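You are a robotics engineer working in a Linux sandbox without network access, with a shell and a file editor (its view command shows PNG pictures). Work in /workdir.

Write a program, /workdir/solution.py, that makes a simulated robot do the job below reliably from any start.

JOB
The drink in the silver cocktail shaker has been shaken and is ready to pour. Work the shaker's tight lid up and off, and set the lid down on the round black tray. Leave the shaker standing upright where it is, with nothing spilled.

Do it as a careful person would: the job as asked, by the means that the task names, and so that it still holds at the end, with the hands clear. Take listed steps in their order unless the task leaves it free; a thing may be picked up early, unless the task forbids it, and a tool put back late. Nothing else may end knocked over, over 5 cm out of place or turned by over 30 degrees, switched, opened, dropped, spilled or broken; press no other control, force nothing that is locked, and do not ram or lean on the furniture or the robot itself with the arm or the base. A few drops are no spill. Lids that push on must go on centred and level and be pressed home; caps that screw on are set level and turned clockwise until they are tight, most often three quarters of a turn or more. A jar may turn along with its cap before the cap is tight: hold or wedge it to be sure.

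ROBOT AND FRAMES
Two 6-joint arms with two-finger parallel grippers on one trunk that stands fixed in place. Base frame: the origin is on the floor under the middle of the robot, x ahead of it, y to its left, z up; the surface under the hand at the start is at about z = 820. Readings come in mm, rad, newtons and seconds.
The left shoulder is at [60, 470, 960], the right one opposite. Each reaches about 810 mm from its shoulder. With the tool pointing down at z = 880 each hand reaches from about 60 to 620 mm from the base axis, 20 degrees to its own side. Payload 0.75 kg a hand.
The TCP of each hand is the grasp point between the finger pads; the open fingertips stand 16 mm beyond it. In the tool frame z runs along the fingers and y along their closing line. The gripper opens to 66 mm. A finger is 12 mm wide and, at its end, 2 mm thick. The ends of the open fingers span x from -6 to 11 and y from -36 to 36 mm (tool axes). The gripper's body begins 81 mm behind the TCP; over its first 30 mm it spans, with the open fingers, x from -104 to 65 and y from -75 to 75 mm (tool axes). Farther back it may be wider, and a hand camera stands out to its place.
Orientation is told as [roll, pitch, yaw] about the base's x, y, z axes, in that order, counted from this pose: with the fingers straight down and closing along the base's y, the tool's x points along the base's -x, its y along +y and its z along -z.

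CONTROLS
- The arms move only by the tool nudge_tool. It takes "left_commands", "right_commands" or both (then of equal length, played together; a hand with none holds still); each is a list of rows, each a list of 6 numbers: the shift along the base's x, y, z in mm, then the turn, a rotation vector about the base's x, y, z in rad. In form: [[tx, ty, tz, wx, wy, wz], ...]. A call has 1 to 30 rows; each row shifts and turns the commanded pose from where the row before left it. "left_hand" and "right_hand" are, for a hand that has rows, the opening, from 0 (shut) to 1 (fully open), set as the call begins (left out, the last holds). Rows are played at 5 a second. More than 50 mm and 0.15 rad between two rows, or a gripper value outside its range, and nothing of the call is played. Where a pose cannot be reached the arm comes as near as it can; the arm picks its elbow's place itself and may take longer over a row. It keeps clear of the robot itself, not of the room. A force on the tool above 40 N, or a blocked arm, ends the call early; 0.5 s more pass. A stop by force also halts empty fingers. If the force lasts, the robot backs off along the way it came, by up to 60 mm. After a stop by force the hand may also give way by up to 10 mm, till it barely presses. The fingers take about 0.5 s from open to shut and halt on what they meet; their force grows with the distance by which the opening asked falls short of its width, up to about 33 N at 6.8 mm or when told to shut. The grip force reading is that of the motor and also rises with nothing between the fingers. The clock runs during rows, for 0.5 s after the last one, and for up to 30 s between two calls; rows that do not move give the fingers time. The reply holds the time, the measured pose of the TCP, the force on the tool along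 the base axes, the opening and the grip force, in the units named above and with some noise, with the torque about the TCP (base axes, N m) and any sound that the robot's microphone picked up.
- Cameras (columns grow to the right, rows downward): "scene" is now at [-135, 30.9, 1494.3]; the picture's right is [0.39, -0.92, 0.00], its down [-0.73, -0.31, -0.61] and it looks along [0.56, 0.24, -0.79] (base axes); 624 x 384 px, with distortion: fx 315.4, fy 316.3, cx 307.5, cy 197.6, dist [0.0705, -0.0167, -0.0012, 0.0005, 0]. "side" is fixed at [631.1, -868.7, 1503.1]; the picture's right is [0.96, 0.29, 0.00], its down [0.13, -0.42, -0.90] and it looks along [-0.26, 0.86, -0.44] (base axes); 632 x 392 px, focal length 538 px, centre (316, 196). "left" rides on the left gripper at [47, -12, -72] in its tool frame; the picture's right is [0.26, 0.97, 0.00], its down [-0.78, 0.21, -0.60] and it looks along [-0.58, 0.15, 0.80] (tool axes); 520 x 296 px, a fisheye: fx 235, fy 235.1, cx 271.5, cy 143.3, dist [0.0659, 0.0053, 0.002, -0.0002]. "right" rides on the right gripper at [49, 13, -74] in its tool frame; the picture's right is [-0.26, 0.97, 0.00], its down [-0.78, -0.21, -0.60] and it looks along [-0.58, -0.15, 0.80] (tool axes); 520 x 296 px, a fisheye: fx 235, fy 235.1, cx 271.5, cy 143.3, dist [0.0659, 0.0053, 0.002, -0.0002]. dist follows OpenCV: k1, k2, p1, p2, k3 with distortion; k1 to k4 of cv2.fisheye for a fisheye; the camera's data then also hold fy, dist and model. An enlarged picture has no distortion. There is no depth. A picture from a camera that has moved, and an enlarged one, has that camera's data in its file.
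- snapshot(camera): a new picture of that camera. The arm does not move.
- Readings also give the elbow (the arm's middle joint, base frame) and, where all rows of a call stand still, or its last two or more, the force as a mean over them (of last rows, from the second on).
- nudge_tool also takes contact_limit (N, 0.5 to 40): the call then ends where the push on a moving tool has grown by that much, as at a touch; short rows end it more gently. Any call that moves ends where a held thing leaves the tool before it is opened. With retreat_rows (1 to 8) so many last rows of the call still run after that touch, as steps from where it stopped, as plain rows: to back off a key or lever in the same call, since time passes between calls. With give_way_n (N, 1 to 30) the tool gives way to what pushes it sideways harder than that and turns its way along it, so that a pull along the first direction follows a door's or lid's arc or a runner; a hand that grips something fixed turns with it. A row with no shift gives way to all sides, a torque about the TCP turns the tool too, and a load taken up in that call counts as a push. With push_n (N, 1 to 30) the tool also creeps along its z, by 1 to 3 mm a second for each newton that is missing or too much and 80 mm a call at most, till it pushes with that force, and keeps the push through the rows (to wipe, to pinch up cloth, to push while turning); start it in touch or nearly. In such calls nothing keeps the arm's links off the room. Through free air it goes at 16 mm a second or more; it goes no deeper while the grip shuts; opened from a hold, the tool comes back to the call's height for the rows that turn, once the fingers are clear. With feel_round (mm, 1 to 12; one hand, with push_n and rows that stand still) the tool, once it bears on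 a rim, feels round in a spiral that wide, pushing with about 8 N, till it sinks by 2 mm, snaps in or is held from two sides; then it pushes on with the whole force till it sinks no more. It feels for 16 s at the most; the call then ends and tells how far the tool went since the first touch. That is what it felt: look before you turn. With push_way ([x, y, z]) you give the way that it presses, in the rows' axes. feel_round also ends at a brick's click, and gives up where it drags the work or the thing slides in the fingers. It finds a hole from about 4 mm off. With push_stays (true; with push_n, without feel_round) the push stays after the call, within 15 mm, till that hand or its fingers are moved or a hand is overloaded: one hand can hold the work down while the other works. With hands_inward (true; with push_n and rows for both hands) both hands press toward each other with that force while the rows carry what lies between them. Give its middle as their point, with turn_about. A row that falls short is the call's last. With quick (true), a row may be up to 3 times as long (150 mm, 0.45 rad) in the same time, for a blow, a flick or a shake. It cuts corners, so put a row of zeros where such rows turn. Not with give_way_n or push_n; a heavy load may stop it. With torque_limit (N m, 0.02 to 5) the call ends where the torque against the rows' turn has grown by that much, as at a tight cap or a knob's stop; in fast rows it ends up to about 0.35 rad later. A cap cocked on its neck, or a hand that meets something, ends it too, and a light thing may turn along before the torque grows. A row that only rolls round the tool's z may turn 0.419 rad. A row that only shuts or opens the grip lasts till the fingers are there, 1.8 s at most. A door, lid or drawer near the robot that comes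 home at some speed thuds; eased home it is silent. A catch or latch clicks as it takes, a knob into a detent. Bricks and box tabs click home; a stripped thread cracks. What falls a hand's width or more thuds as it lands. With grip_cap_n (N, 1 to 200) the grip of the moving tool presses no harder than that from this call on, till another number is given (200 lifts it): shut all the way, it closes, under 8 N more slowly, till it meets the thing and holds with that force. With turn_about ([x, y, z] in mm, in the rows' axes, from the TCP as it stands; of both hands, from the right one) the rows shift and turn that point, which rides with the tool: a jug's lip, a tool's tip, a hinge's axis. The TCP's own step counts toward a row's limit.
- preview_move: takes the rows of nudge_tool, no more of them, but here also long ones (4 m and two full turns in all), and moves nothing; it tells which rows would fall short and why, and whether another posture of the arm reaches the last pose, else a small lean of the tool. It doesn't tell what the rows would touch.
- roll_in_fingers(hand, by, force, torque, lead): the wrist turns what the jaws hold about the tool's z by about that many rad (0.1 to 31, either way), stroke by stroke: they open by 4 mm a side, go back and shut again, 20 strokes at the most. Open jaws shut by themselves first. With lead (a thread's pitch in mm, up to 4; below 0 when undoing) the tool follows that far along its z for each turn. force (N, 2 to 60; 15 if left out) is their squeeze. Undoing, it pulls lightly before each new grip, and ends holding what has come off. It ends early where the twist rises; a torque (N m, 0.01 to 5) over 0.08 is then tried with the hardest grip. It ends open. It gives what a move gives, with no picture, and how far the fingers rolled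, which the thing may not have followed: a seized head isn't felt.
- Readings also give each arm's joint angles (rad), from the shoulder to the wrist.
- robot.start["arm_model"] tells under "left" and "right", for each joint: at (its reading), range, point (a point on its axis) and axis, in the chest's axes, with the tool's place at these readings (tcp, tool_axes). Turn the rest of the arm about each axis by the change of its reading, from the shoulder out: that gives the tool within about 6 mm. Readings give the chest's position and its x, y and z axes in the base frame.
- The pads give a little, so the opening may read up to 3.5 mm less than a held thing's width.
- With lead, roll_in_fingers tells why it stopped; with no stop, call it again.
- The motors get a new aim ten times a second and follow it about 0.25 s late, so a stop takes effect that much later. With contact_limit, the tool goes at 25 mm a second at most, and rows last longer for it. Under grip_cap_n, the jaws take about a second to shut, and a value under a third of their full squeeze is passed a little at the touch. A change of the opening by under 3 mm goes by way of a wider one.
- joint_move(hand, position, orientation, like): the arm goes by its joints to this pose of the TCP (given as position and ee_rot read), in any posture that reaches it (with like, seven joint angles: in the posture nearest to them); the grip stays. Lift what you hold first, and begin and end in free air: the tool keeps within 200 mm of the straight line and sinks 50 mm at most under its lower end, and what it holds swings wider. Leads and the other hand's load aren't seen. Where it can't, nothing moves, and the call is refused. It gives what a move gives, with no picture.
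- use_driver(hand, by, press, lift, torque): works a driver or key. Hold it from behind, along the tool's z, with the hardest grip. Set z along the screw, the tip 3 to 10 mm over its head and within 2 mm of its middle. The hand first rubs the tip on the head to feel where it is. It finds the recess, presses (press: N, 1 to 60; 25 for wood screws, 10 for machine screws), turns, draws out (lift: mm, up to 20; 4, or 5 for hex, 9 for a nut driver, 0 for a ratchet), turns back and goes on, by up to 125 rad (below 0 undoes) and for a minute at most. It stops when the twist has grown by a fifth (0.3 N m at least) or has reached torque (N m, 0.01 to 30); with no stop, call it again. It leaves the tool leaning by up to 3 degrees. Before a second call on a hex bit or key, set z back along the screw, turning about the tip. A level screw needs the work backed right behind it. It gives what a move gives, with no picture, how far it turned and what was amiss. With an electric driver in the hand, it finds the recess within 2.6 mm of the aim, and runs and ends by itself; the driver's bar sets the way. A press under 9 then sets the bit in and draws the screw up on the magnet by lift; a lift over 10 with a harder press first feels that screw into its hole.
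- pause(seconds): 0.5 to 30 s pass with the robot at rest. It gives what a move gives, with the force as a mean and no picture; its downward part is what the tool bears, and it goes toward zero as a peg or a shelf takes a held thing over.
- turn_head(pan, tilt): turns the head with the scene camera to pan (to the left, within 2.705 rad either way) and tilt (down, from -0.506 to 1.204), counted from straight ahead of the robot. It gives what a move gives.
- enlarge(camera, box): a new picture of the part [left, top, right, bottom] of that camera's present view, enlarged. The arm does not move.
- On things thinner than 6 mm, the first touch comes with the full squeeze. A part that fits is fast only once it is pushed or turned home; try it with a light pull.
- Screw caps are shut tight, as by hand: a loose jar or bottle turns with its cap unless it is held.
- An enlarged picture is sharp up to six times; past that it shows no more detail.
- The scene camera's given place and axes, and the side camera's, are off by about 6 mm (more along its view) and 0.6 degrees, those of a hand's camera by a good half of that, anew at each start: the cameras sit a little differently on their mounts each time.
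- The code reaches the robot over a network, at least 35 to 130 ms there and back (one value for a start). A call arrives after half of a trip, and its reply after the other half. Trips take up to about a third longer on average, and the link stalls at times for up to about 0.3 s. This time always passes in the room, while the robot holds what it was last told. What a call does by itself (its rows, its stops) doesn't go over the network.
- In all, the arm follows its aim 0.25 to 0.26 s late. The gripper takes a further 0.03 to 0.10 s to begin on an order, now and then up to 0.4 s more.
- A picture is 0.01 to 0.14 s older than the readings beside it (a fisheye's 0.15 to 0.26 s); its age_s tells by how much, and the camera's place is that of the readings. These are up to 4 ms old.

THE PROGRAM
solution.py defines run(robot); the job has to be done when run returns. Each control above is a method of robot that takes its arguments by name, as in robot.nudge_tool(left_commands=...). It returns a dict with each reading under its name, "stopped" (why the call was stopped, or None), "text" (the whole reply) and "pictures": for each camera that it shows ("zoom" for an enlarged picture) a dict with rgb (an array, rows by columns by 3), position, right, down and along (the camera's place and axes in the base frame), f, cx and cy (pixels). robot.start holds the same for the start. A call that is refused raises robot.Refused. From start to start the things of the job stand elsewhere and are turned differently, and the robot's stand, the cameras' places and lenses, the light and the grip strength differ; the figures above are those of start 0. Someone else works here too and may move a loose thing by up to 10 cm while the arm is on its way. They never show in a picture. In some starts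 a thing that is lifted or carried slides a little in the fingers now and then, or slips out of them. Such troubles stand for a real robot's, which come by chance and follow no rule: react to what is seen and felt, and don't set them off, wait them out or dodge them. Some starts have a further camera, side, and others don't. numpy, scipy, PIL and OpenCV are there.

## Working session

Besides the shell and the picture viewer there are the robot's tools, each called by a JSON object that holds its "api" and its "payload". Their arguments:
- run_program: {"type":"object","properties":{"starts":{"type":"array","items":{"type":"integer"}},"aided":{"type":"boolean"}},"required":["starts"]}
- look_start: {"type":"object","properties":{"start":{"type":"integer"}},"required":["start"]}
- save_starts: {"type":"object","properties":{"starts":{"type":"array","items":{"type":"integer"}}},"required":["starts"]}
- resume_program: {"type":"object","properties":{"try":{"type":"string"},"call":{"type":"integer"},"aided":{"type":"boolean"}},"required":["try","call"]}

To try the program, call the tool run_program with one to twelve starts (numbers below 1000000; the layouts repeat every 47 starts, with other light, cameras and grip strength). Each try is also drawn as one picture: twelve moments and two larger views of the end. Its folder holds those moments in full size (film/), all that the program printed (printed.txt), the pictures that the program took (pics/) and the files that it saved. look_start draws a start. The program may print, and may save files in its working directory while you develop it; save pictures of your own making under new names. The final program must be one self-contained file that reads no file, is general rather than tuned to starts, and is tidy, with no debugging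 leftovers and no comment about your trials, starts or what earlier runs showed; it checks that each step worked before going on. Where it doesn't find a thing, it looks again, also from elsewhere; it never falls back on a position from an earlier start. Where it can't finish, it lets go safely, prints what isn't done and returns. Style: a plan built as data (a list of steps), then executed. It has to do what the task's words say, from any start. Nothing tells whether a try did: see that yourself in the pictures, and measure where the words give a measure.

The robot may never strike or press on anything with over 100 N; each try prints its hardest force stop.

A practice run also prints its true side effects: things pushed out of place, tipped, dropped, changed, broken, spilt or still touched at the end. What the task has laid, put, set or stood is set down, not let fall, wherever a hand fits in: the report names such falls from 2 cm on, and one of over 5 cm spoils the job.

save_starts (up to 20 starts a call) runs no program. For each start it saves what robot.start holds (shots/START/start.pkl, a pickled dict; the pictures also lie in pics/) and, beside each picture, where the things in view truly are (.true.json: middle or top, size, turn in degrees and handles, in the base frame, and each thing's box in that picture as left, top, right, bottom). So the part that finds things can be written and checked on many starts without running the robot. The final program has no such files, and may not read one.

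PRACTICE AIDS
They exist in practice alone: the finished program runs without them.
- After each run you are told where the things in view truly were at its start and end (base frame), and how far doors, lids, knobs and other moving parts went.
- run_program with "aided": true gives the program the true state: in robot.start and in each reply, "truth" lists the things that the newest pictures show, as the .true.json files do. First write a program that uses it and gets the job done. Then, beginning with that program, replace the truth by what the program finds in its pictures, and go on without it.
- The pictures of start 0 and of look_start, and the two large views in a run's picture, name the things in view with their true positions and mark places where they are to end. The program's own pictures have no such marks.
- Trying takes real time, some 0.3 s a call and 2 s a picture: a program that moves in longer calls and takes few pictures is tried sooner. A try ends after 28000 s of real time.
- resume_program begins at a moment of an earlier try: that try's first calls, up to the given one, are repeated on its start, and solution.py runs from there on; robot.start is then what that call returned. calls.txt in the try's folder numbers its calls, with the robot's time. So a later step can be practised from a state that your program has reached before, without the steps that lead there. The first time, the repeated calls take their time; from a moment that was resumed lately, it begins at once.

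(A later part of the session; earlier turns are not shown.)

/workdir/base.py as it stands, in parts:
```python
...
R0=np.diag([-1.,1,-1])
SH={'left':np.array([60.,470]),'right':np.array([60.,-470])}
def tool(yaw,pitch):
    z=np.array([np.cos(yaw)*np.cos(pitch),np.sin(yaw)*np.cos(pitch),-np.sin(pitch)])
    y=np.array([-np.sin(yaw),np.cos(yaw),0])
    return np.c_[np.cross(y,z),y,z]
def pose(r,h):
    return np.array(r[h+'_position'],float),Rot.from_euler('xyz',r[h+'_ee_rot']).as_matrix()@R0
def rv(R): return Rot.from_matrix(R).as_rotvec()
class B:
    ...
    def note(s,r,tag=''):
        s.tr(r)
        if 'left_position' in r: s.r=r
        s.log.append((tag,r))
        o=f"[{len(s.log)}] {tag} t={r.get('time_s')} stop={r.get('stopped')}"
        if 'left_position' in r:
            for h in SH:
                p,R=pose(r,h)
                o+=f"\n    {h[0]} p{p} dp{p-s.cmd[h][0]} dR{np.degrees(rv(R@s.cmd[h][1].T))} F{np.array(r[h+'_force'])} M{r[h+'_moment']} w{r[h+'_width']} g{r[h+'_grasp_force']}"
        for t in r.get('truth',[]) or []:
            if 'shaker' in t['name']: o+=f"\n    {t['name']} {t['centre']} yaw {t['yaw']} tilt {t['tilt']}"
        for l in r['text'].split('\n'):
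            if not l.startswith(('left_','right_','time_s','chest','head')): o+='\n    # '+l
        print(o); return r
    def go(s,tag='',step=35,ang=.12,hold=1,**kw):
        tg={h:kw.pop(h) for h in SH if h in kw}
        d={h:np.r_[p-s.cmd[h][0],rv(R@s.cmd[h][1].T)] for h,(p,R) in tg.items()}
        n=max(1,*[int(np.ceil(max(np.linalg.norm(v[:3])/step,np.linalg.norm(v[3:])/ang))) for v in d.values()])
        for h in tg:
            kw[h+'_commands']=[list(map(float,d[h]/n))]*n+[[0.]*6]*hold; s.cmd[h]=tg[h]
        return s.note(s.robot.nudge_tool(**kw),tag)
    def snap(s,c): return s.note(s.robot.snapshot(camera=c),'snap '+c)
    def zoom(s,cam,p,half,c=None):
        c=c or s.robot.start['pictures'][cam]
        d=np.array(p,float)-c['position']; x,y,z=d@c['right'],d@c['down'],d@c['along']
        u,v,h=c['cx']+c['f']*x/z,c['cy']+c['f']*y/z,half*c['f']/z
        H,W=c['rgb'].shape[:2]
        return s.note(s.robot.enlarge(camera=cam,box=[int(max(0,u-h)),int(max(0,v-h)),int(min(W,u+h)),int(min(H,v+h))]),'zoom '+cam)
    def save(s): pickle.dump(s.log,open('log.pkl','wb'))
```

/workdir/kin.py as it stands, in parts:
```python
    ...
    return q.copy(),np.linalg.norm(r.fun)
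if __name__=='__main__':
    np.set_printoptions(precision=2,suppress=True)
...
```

View /workdir/runs/004_start9/film.png

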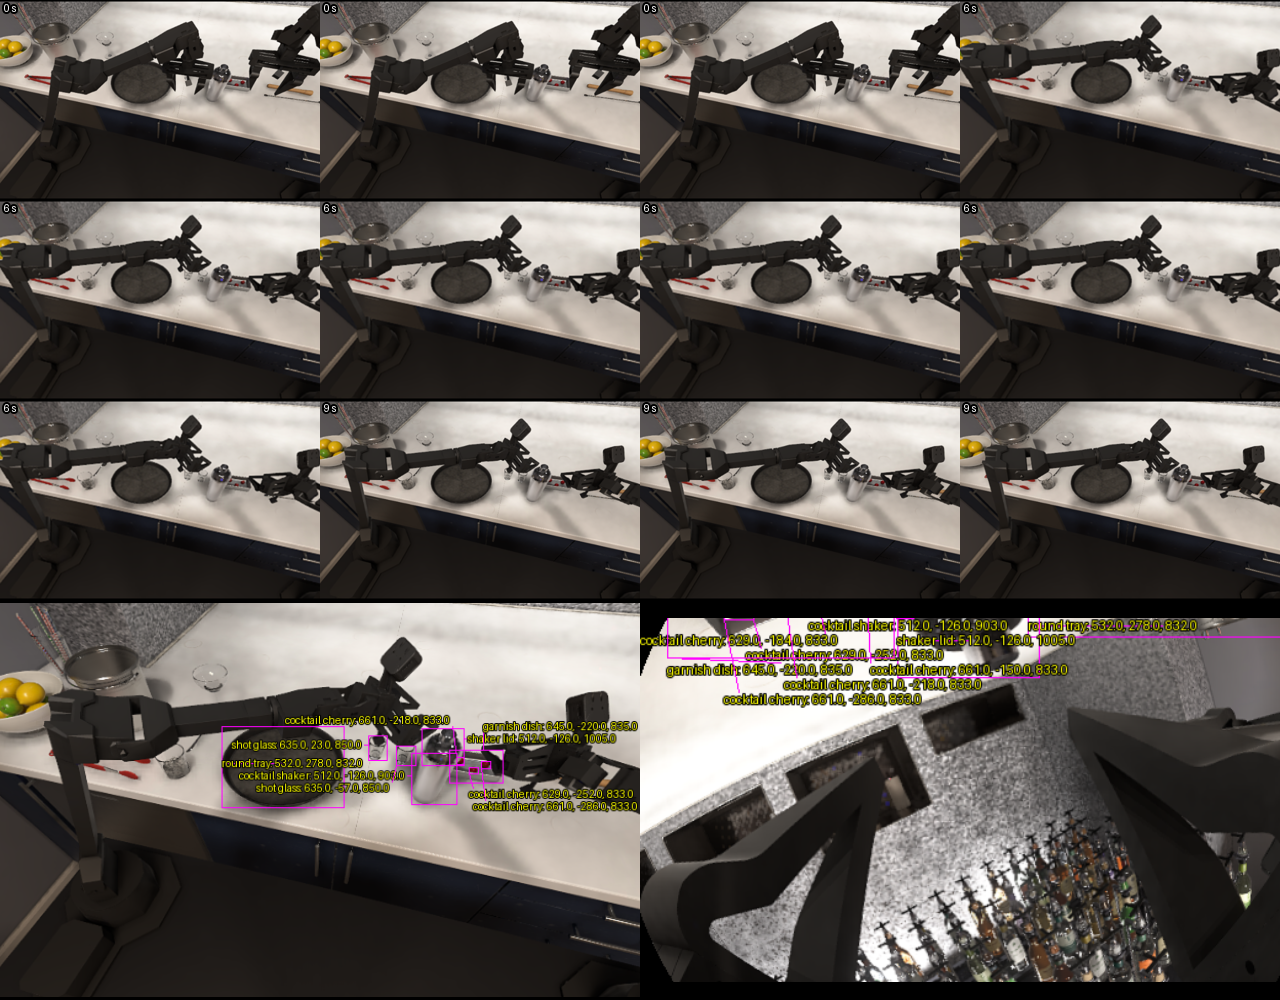

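```bash
cd /workdir; cat > prof.py <<'E'
import cv2,json,numpy as np
from scipy.optimize import least_squares
out=[]
prof=[(820,30),(822,32),(830,33),(976,40.5),(976,45),(985,44),(995,40),(1005,32),(1012,18),(1013,17.5),(1033,17.5)]
for i,off in ((1,(0,0)),(2,(0,0))):
    c=json.load(open(f'runs/003_start9/pics/00{i}_zoom.json')); im=cv2.imread(f'runs/003_start9/pics/00{i}_zoom.png')
    k=4; im=cv2.resize(im,None,fx=k,fy=k,interpolation=cv2.INTER_CUBIC)
    def pr(P):
        d=P-np.array(c['position']); return np.c_[c['cx']+c['f']*(d@c['right'])/(d@c['along']),c['cy']+c['f']*(d@c['down'])/(d@c['along'])]
    a=np.linspace(0,2*np.pi,90)
    ring=lambda z,r: pr(np.c_[512+r*np.cos(a),-126+r*np.sin(a),z+0*a])
    top=np.array({1:(541,150),2:(1175-825,122)}[i])/2.5+[150,0]
    sh=top-ring(1033,0)[0]; print(sh)
    for z,r in prof:
        for p in ring(z,r)+sh: cv2.circle(im,tuple((p*k).astype(int)),1,(0,255,0),-1)
    out.append(im[:382*k,210*k:450*k])
cv2.imwrite('pics/z.png',np.hstack(out))
E
python3 prof.py
```

```text
[-7.29471059  3.03460646]
[-8.14529425  3.37144014]
```

View /workdir/pics/z.png

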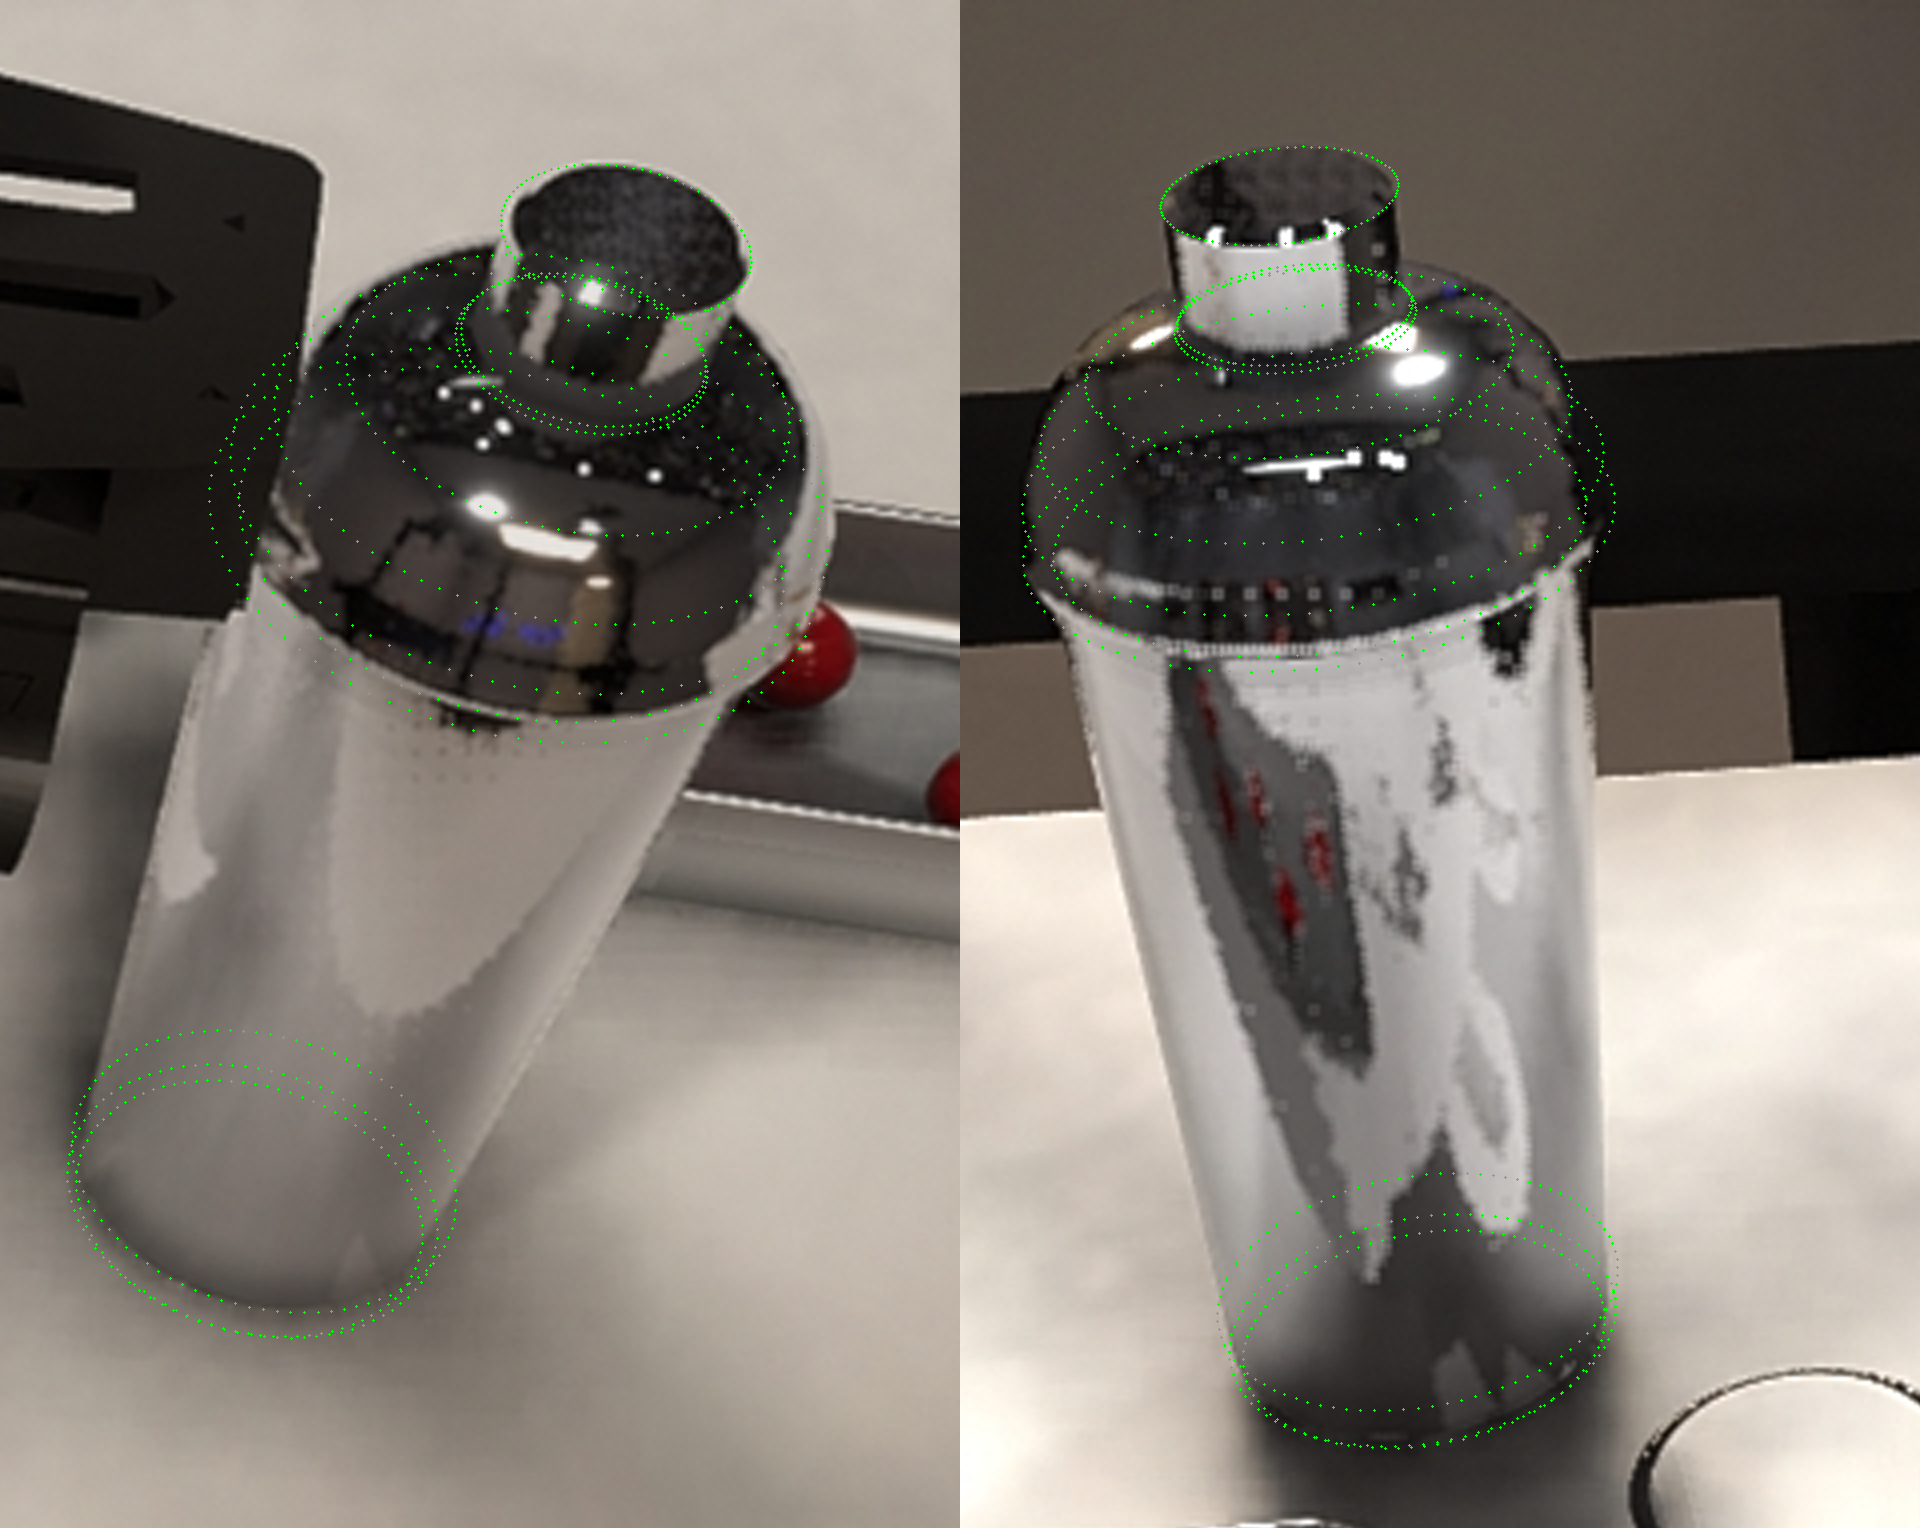

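```bash
cd /workdir; cat >> base.py <<'E'
from scipy.optimize import least_squares
def fk(M,h,q):
    m=M[h]; R=np.eye(3); t=np.zeros(3)
    for i in (0,1,3,4,5,6):
        a=np.array(m['axis'][i]); p=np.array(m['point'][i])
        Ri=Rot.from_rotvec(a/np.linalg.norm(a)*(q[i]-m['at'][i])).as_matrix()
        t=R@(p-Ri@p)+t; R=R@Ri
    return R@np.array(m['tcp'])+t+[0,0,960], R@np.array(m['tool_axes']).T
def ik(M,h,p,R,q0=None):
    lo,hi=np.array(M[h]['range']).T; idx=[0,1,3,4,5,6]
    q=np.array(q0 if q0 is not None else [0.9,0,0,1.5,0,0.3,0.],float)
    def f(x):
        q[idx]=x; P,Rr=fk(M,h,q)
        return np.r_[P-p,200*rv(Rr@R.T)]
    r=least_squares(f,q[idx],bounds=(lo[idx],hi[idx])); f(r.x)
    return q.copy(),np.linalg.norm(r.fun)
def jm(s,h,p,R,q0=None):
    q,e=ik(s.M,h,p,R,q0); print('ik',np.round(q,2).tolist(),round(e,1))
    s.cmd[h]=(p,R)
    r=s.note(s.robot.joint_move(hand=h,position=list(map(float,p)),orientation=Rot.from_matrix(R@R0.T).as_euler('xyz').tolist(),like=q.tolist()),'jm '+h)
    print('   q',r[h+'_joint angles']); return r
B.jm=jm
def settle(s,h,p,R,n=4,tol=1.0,**kw):
    for i in range(n):
        P,Rm=pose(s.r,h)
        if np.linalg.norm(P-p)<tol and np.linalg.norm(rv(R@Rm.T))<.01: break
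        s.go('settle',**{h:(s.cmd[h][0]+p-P,R@Rm.T@s.cmd[h][1])},**kw)
        print('   err',pose(s.r,h)[0]-p)
B.settle=settle
E
cat > e1.py <<'E'
def run(robot):
    b=B(robot); b.M=robot.start['arm_model']; S=np.array(b.T['cocktail shaker']['centre'][:2])
    yaw={h:np.arctan2(*(S-SH[h])[::-1]) for h in SH}
    u={h:np.array([np.cos(yaw[h]),np.sin(yaw[h]),0]) for h in SH}
    RL=tool(yaw['left'],np.radians(45 if np.linalg.norm(S-SH['left'])<680 else 30)); RR=tool(yaw['right'],np.radians(18))
    K=np.r_[S,1025]; G=np.r_[S,870]
    b.jm('left',np.r_[S,1130]-120*u['left'],RL)
    b.jm('right',np.r_[S,1000]-170*u['right'],RR)
    b.jm('right',np.r_[S,890]-130*u['right'],RR)
    b.settle('left',K-70*RL[:,2],RL)
    b.snap('left')
    b.snap('right')
    b.settle('right',G-70*u['right'],RR)
    b.snap('right')
    b.zoom('scene',np.r_[S,930],200)
    b.zoom('side',np.r_[S,930],200)
    b.save()
E
cat base.py e1.py > solution.py
```

```text
(no output)
```

{"api": "run_program", "payload": {"starts": [4], "aided": true}}

```text
start 4: the program ran to its end; ended at 12 s after 12 calls; force stops 0; side effects: none; picture: runs/005_start4/film.png
truly, at the start (base frame, mm): cocktail shaker middle [383.0, 34.0, 903.0], turned -86.0 degrees; round tray middle [479.0, 368.0, 832.0], turned 168.0 degrees; shaker lid middle [383.0, 34.0, 1005.0], turned -86.0 degrees; shot glass middle [635.0, 113.0, 850.0], turned -90.0 degrees; shot glass middle [635.0, 33.0, 850.0], turned -90.0 degrees
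truly, at the end (base frame, mm): cocktail shaker middle [383.0, 34.0, 903.0], turned -86.0 degrees; round tray middle [479.0, 368.0, 832.0], turned 168.0 degrees; shaker lid middle [383.0, 34.0, 1005.0], turned -86.0 degrees; cocktail cherry middle [629.0, -84.0, 833.0], turned -40.0 degrees; shot glass middle [635.0, 33.0, 850.0], turned -90.0 degrees; shot glass middle [635.0, 113.0, 850.0], turned -90.0 degrees; cocktail cherry middle [629.0, -152.0, 833.0], turned 60.0 degrees; cocktail cherry middle [661.0, -50.0, 833.0], turned -90.0 degrees; garnish dish middle [645.0, -120.0, 835.0], turned -88.0 degrees; cocktail cherry middle [661.0, -118.0, 833.0], turned 10.0 degrees; cocktail cherry middle [661.0, -186.0, 833.0], turned 110.0 degrees; right glass cupboard door middle [381.0, -44.0, 439.0], turned to 0.0 degrees (shut 0.0, open 108.0)
truly, parts that move: right glass cupboard door turns from 0 (shut) to 108 (open) degrees: 0 at the start, 0 to 0 on the way, 0 at the end
1, 0.29, -0.08] w65.9 g0.0
    cocktail shaker [383.0, 34.0, 903.0] yaw -86.0 tilt 0
    shaker lid [383.0, 34.0, 1005.0] yaw -86.0 tilt 0
    # left joints allow a turn about the tool's z of: [2.967, -2.967]
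   err [-3.8  5.5  3.1]
[5] settle t=9.3 stop=None
    l p[ 353.1   71.7 1075.2] dp[-1.8  1.5 -9.2] dR[ 0.8  0.7 -0.3] F[-9.7 10.2 -6.5] M[-0.11, -0.15, 0.01] w65.9 g0.0
    r p[310.1 -78.5 884.5] dp[-2.8 -3.  -5.5] dR[-0.9  0.5  0.3] F[-4.2 -6.1  7. ] M[-0.35, 0.25, -0.11] w65.9 g0.1
    cocktail shaker [383.0, 34.0, 903.0] yaw -86.0 tilt 0
    shaker lid [383.0, 34.0, 1005.0] yaw -86.0 tilt 0
    # left joints allow a turn about the tool's z of: [2.967, -2.967]
   err [-0.4 -2.1  0.7]
[6] settle t=10.3 stop=None
    l p[ 353.8   73.4 1074.6] dp[-1.6  1.2 -9.1] dR[ 0.9  0.5 -0.5] F[-7.6  8.3 -6.5] M[-0.4, -0.18, -0.03] w65.9 g0.1
    r p[310.4 -78.4 884.5] dp[-2.5 -2.9 -5.5] dR[-0.9  0.5  0.3] F[-4.3 -4.9  6.5] M[-0.32, 0.21, -0.08] w65.9 g0.0
    cocktail shaker [383.0, 34.0, 903.0] yaw -86.0 tilt 0
    shaker lid [383.0, 34.0, 1005.0] yaw -86.0 tilt 0
    # left joints allow a turn about the tool's z of: [2.967, -2.967]
   err [ 0.3 -0.4  0.1]
[7] snap left t=None stop=None
    cocktail shaker [383.0, 34.0, 903.0] yaw -86.0 tilt 0
    shaker lid [383.0, 34.0, 1005.0] yaw -86.0 tilt 0
    # taken
[8] snap right t=None stop=None
    cocktail shaker [383.0, 34.0, 903.0] yaw -86.0 tilt 0
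    shaker lid [383.0, 34.0, 1005.0] yaw -86.0 tilt 0
    # taken
[9] settle t=11.8 stop=None
    l p[ 354.1   73.4 1075. ] dp[-1.3  1.2 -8.7] dR[ 0.8  0.5 -0.4] F[-6.   8.9 -5.8] M[-0.39, -0.2, -0.03] w65.9 g0.0
    r p[344.7 -24.9 870.1] dp[-3.  -2.9 -5.4] dR[-0.8  0.6  0.1] F[-5.6 -9.6  5. ] M[0.36, -0.23, 0.04] w65.9 g0.1
    cocktail shaker [383.0, 34.0, 903.0] yaw -86.0 tilt 0
    shaker lid [383.0, 34.0, 1005.0] yaw -86.0 tilt 0
    # right joints allow a turn about the tool's z of: [2.967, -2.967]
   err [-0.5  0.   0.1]
[10] snap right t=None stop=None
    cocktail shaker [383.0, 34.0, 903.0] yaw -86.0 tilt 0
    shaker lid [383.0, 34.0, 1005.0] yaw -86.0 tilt 0
    # taken
[11] zoom scene t=None stop=None
    cocktail shaker [383.0, 34.0, 903.0] yaw -86.0 tilt 0
    shaker lid [383.0, 34.0, 1005.0] yaw -86.0 tilt 0
    # 2.73 times; it has an f, cx and cy of its own
[12] zoom side t=None stop=None
    cocktail shaker [383.0, 34.0, 903.0] yaw -86.0 tilt 0
    shaker lid [383.0, 34.0, 1005.0] yaw -86.0 tilt 0
    # 1.52 times; it has an f, cx and cy of its own
```

```bash
cd /workdir; cat > viz.py <<'E'
import cv2,json,numpy as np,pickle,sys
PROF=[(0,29),(2,30.5),(40,33),(80,35.5),(120,38),(156,40.5),(157,43),(166,43),(178,40),(188,33),(194,24),(196,17),(213,17)]
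def project(c,P):
    d=np.asarray(P,float)-np.array(c['position']); x,y,z=d@np.array(c['right']),d@np.array(c['down']),d@np.array(c['along'])
    m=c.get('model')
    if m=='fisheye':
        r=np.hypot(x,y)+1e-9; t=np.arctan2(r,z); k=c['dist']; td=t*(1+k[0]*t**2+k[1]*t**4+k[2]*t**6+k[3]*t**8); a,b=x/r*td,y/r*td
    else:
        a,b=x/z,y/z
        if m=='radial':
            k1,k2,p1,p2,k3=c['dist']; r2=a*a+b*b; g=1+k1*r2+k2*r2**2+k3*r2**3
            a,b=a*g+2*p1*a*b+p2*(r2+2*a*a),b*g+p1*(r2+2*b*b)+2*p2*a*b
    return np.stack([c['cx']+c['f']*a,c['cy']+c.get('fy',c['f'])*b],-1)
def draw(c,S,k=2,extra=None,prof=PROF):
    im=cv2.resize(np.ascontiguousarray(c['rgb'][...,::-1]),None,fx=k,fy=k,interpolation=cv2.INTER_CUBIC)
    a=np.linspace(0,2*np.pi,50)
    if S is not None:
      for z,r in prof:
        for p in project(c,np.c_[S[0]+r*np.cos(a),S[1]+r*np.sin(a),(S[2] if len(S)>2 else 820)+z+0*a]):
            if abs(p).max()<1e4: cv2.circle(im,tuple(((p+.5)*k).astype(int)),1,(0,255,0),-1)
    for P in extra if extra is not None else []:
        p=project(c,P)
        if abs(p).max()<1e4: cv2.circle(im,tuple(((p+.5)*k).astype(int)),3,(0,0,255),-1)
    return im
def sheet(ims,name,cols=2):
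    H=max(i.shape[0] for i in ims); W=max(i.shape[1] for i in ims)
    ims=[np.pad(i,((0,H-i.shape[0]),(0,W-i.shape[1]),(0,0))) for i in ims]
    while len(ims)%cols: ims.append(ims[0]*0)
    cv2.imwrite(name,np.vstack([np.hstack(ims[i:i+cols]) for i in range(0,len(ims),cols)]))
if __name__=='__main__':
    from base import pose
    L=pickle.load(open(sys.argv[1]+'/log.pkl','rb')); ims=[]; last=None; S=None
    ov=len(sys.argv)>2
    for t,r in L:
        if 'left_position' in r: last=r
        for x in r.get('truth',[]):
            if x['name']=='cocktail shaker': S=x['centre'][:2]
        for n,c in r['pictures'].items():
            ex=[]
            if last and ov:
                for h in ('left','right'):
                    p,R=pose(last,h); w=last[h+'_width']/2
                    ex+=[p+R@[2.5,s*(w+1),16] for s in (-1,1)]
            im=draw(c,S if ov else None,1.5 if c['rgb'].shape[1]>600 else 1.8,ex); cv2.putText(im,t,(5,20),0,.7,(0,255,255),2); ims.append(im)
    sheet(ims,'pics/s.png')
E
python3 viz.py runs/005_start4 o
```

```text
(no output)
```

View /workdir/pics/s.png

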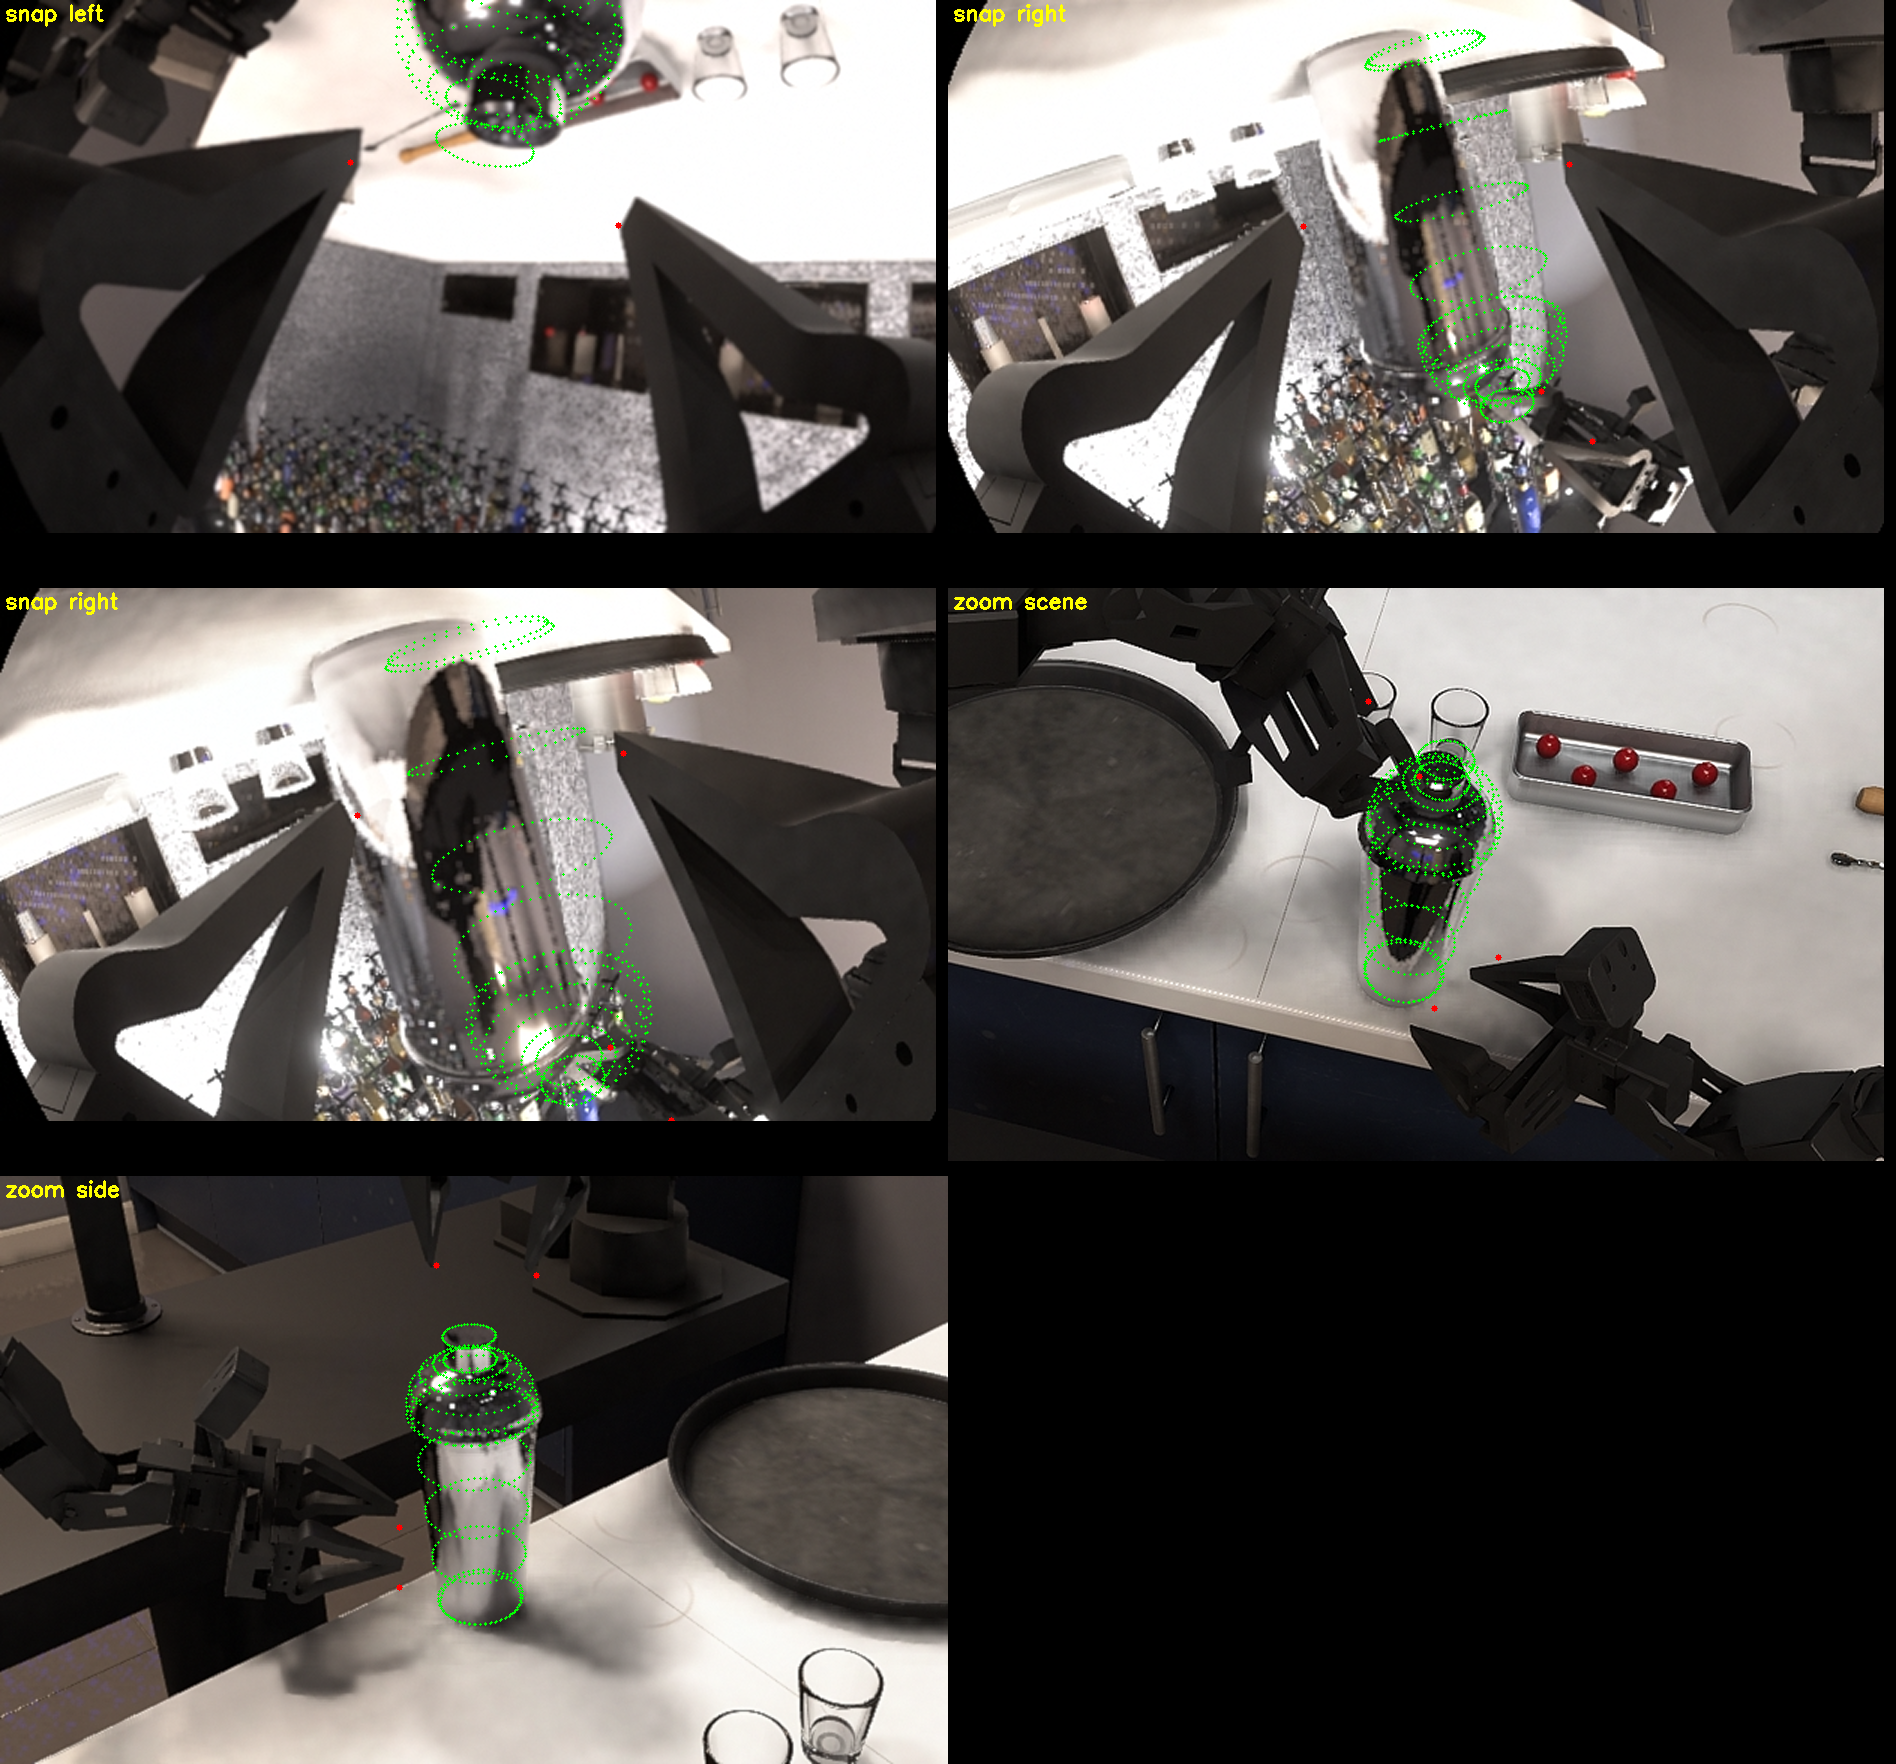

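```bash
cd /workdir; cat > q.py <<'E'
import pickle,numpy as np
from viz import *
from base import *
L=pickle.load(open('runs/005_start4/log.pkl','rb'))
def fit(c,pts,S):
    def f(x): return np.concatenate([project(c,np.array(P)+x)-np.array(p)/1.8+.5 for P,p in pts]+[x*.03])
    return least_squares(f,np.zeros(3)).x
c=L[6][1]['pictures']['left']; print(fit(c,[((383,34,1033),(515,122))],0))
c=L[9][1]['pictures']['right']; print(fit(c,[((383,34,820),(400,650-588)),((383,34,976),(490,1045-588))],0))
E
python3 q.py
cat > e1.py <<'E'
def run(robot):
    b=B(robot); S=np.array([383.,34])
    yaw={h:np.arctan2(*(S-SH[h])[::-1]) for h in SH}
    u={h:np.array([np.cos(yaw[h]),np.sin(yaw[h]),0]) for h in SH}
    RL=tool(yaw['left'],np.radians(45)); 
    K=np.r_[S,1028]+DK
    b.settle('left',K-30*RL[:,2],RL,n=3)
    b.snap('left')
    b.settle('left',K-6*RL[:,2],RL,n=3)
    b.snap('left')
    b.zoom('side',np.r_[S,1030],80,SIDE)
    b.save()
E
```

```text
[ 2.8  9.6 -9.1]
[  7.8 -30.5  -0.4]
```

```bash
cd /workdir; cat > e1.py <<'E'
SIDE=%s
def run(robot):
    b=B(robot); S=np.array([383.,34])
    yaw={h:np.arctan2(*(S-SH[h])[::-1]) for h in SH}
    u={h:np.array([np.cos(yaw[h]),np.sin(yaw[h]),0]) for h in SH}
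    RL=tool(yaw['left'],np.radians(45)); 
    K=np.r_[S,1028]+[3,8,-5]
    b.settle('left',K-30*RL[:,2],RL,n=3)
    b.snap('left')
    c=b.snap('side')['pictures']['side']
    b.settle('left',K-8*RL[:,2],RL,n=3)
    b.snap('left')
    b.zoom('side',np.r_[S,1030],80,c)
    b.save()
E
sed -i 1d e1.py; cat base.py e1.py > solution.py; cat runs/005_start4/calls.txt
```

```text
1 1.9 s joint_move
2 5.3 s joint_move
3 6.9 s joint_move
4 8.3 s nudge_tool
5 9.3 s nudge_tool
6 10.3 s nudge_tool
7 10.3 s snapshot
8 10.4 s snapshot
9 11.8 s nudge_tool
10 11.9 s snapshot
11 11.9 s enlarge
12 12.0 s enlarge
```

{"api": "resume_program", "payload": {"try": "005_start4", "call": 9, "aided": true}}

```text
start 4: the program ran to its end; ended at 17 s after 9 calls; force stops 0; side effects: none; picture: runs/006_start4/film.png
truly, at the start (base frame, mm): cocktail shaker middle [383.0, 34.0, 903.0], turned -86.0 degrees; round tray middle [479.0, 368.0, 832.0], turned 168.0 degrees; shaker lid middle [383.0, 34.0, 1005.0], turned -86.0 degrees; shot glass middle [635.0, 113.0, 850.0], turned -90.0 degrees; shot glass middle [635.0, 33.0, 850.0], turned -90.0 degrees
truly, at the end (base frame, mm): cocktail shaker middle [383.0, 34.0, 903.0], turned -86.0 degrees; round tray middle [479.0, 368.0, 832.0], turned 168.0 degrees; shaker lid middle [383.0, 34.0, 1005.0], turned -86.0 degrees; cocktail cherry middle [629.0, -84.0, 833.0], turned -40.0 degrees; shot glass middle [635.0, 33.0, 850.0], turned -90.0 degrees; shot glass middle [635.0, 113.0, 850.0], turned -90.0 degrees; cocktail cherry middle [629.0, -152.0, 833.0], turned 60.0 degrees; cocktail cherry middle [661.0, -50.0, 833.0], turned -90.0 degrees; garnish dish middle [645.0, -120.0, 835.0], turned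 -88.0 degrees; cocktail cherry middle [661.0, -118.0, 833.0], turned 10.0 degrees; cocktail cherry middle [661.0, -186.0, 833.0], turned 110.0 degrees; right glass cupboard door middle [381.0, -44.0, 439.0], turned to 0.0 degrees (shut 0.0, open 108.0)
truly, parts that move: right glass cupboard door turns from 0 (shut) to 108 (open) degrees: 0 at the start, 0 to 0 on the way, 0 at the end
 settle t=13.5 stop=None
    l p[ 372.7   58.7 1044.4] dp[-2.9  1.1 -0.4] dR[0.3 0.7 0.4] F[-9.3 10.8 -3.3] M[0.22, 0.29, 0.01] w65.9 g0.0
    r p[344.8 -24.3 869.7] dp[0.3 0.4 0.1] dR[0. 0. 0.] F[-5.2 -7.3  3.9] M[0.36, -0.21, -0.01] w65.9 g0.0
    cocktail shaker [383.0, 34.0, 903.0] yaw -86.0 tilt 0
    shaker lid [383.0, 34.0, 1005.0] yaw -86.0 tilt 0
    # left joints allow a turn about the tool's z of: [2.967, -2.967]
   err [-0.7 -0.3  0.2]
[3] snap left t=None stop=None
    cocktail shaker [383.0, 34.0, 903.0] yaw -86.0 tilt 0
    shaker lid [383.0, 34.0, 1005.0] yaw -86.0 tilt 0
    # taken
[4] snap side t=None stop=None
    cocktail shaker [383.0, 34.0, 903.0] yaw -86.0 tilt 0
    shaker lid [383.0, 34.0, 1005.0] yaw -86.0 tilt 0
    # taken
[5] settle t=14.6 stop=None
    l p[ 382.7   46.9 1027.7] dp[-2.9  1.5 -1.4] dR[ 0.7  0.5 -0.1] F[-10.2  11.4  -2.5] M[0.36, 0.28, 0.0] w65.9 g0.1
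    r p[345.  -24.2 869.7] dp[0.5 0.5 0.1] dR[0. 0. 0.] F[-5.8 -6.3  4.6] M[0.31, -0.19, 0.02] w65.9 g0.1
    cocktail shaker [383.0, 34.0, 903.0] yaw -86.0 tilt 0
    shaker lid [383.0, 34.0, 1005.0] yaw -86.0 tilt 0
    # left joints allow a turn about the tool's z of: [2.967, -3.142]
   err [ 0.1  0.4 -1. ]
[6] settle t=15.6 stop=None
    l p[ 383.8   45.5 1029.6] dp[-1.7  0.4 -0.4] dR[ 0.5  0.2 -0.3] F[-5.3  6.1 -0.2] M[0.31, 0.35, -0.01] w65.9 g0.0
    r p[345.1 -24.  869.7] dp[0.6 0.7 0.1] dR[-0.   0.  -0.1] F[-3.9 -7.4  4.2] M[0.3, -0.17, -0.02] w65.9 g0.1
    cocktail shaker [383.0, 34.0, 903.0] yaw -86.0 tilt 0
    shaker lid [383.0, 34.0, 1005.0] yaw -86.0 tilt 0
    # left joints allow a turn about the tool's z of: [2.967, -2.967]
   err [ 1.2 -1.   0.9]
[7] settle t=16.6 stop=None
    l p[ 384.    45.4 1029.7] dp[-0.3 -0.7  0.6] dR[ 0.1  0.2 -0.1] F[-4.2  4.3 -1. ] M[-0.27, -0.18, 0.01] w65.9 g0.1
    r p[345.2 -24.  869.6] dp[0.7 0.7 0. ] dR[-0.   0.  -0.1] F[-3.6 -6.5  4.6] M[0.3, -0.17, -0.03] w65.9 g0.0
    cocktail shaker [383.0, 34.0, 903.0] yaw -86.0 tilt 0
    shaker lid [383.0, 34.0, 1005.0] yaw -86.0 tilt 0
    # left joints allow a turn about the tool's z of: [2.967, -2.967]
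   err [ 1.4 -1.1  1. ]
[8] snap left t=None stop=None
    cocktail shaker [383.0, 34.0, 903.0] yaw -86.0 tilt 0
    shaker lid [383.0, 34.0, 1005.0] yaw -86.0 tilt 0
    # taken
[9] zoom side t=None stop=None
    cocktail shaker [383.0, 34.0, 903.0] yaw -86.0 tilt 0
    shaker lid [383.0, 34.0, 1005.0] yaw -86.0 tilt 0
    # 3.56 times; it has an f, cx and cy of its own
```

```bash
cd /workdir; python3 viz.py runs/006_start4; cat runs/006_start4/calls.txt
```

```text
1 1.9 s joint_move
2 5.3 s joint_move
3 6.7 s joint_move
4 8.0 s nudge_tool
5 9.0 s nudge_tool
6 10.0 s nudge_tool
7 10.1 s snapshot
8 10.1 s snapshot
9 11.3 s nudge_tool
10 12.5 s nudge_tool
11 13.5 s nudge_tool
12 13.5 s snapshot
13 13.6 s snapshot
14 14.6 s nudge_tool
15 15.6 s nudge_tool
16 16.6 s nudge_tool
17 16.6 s snapshot
18 16.7 s enlarge
```

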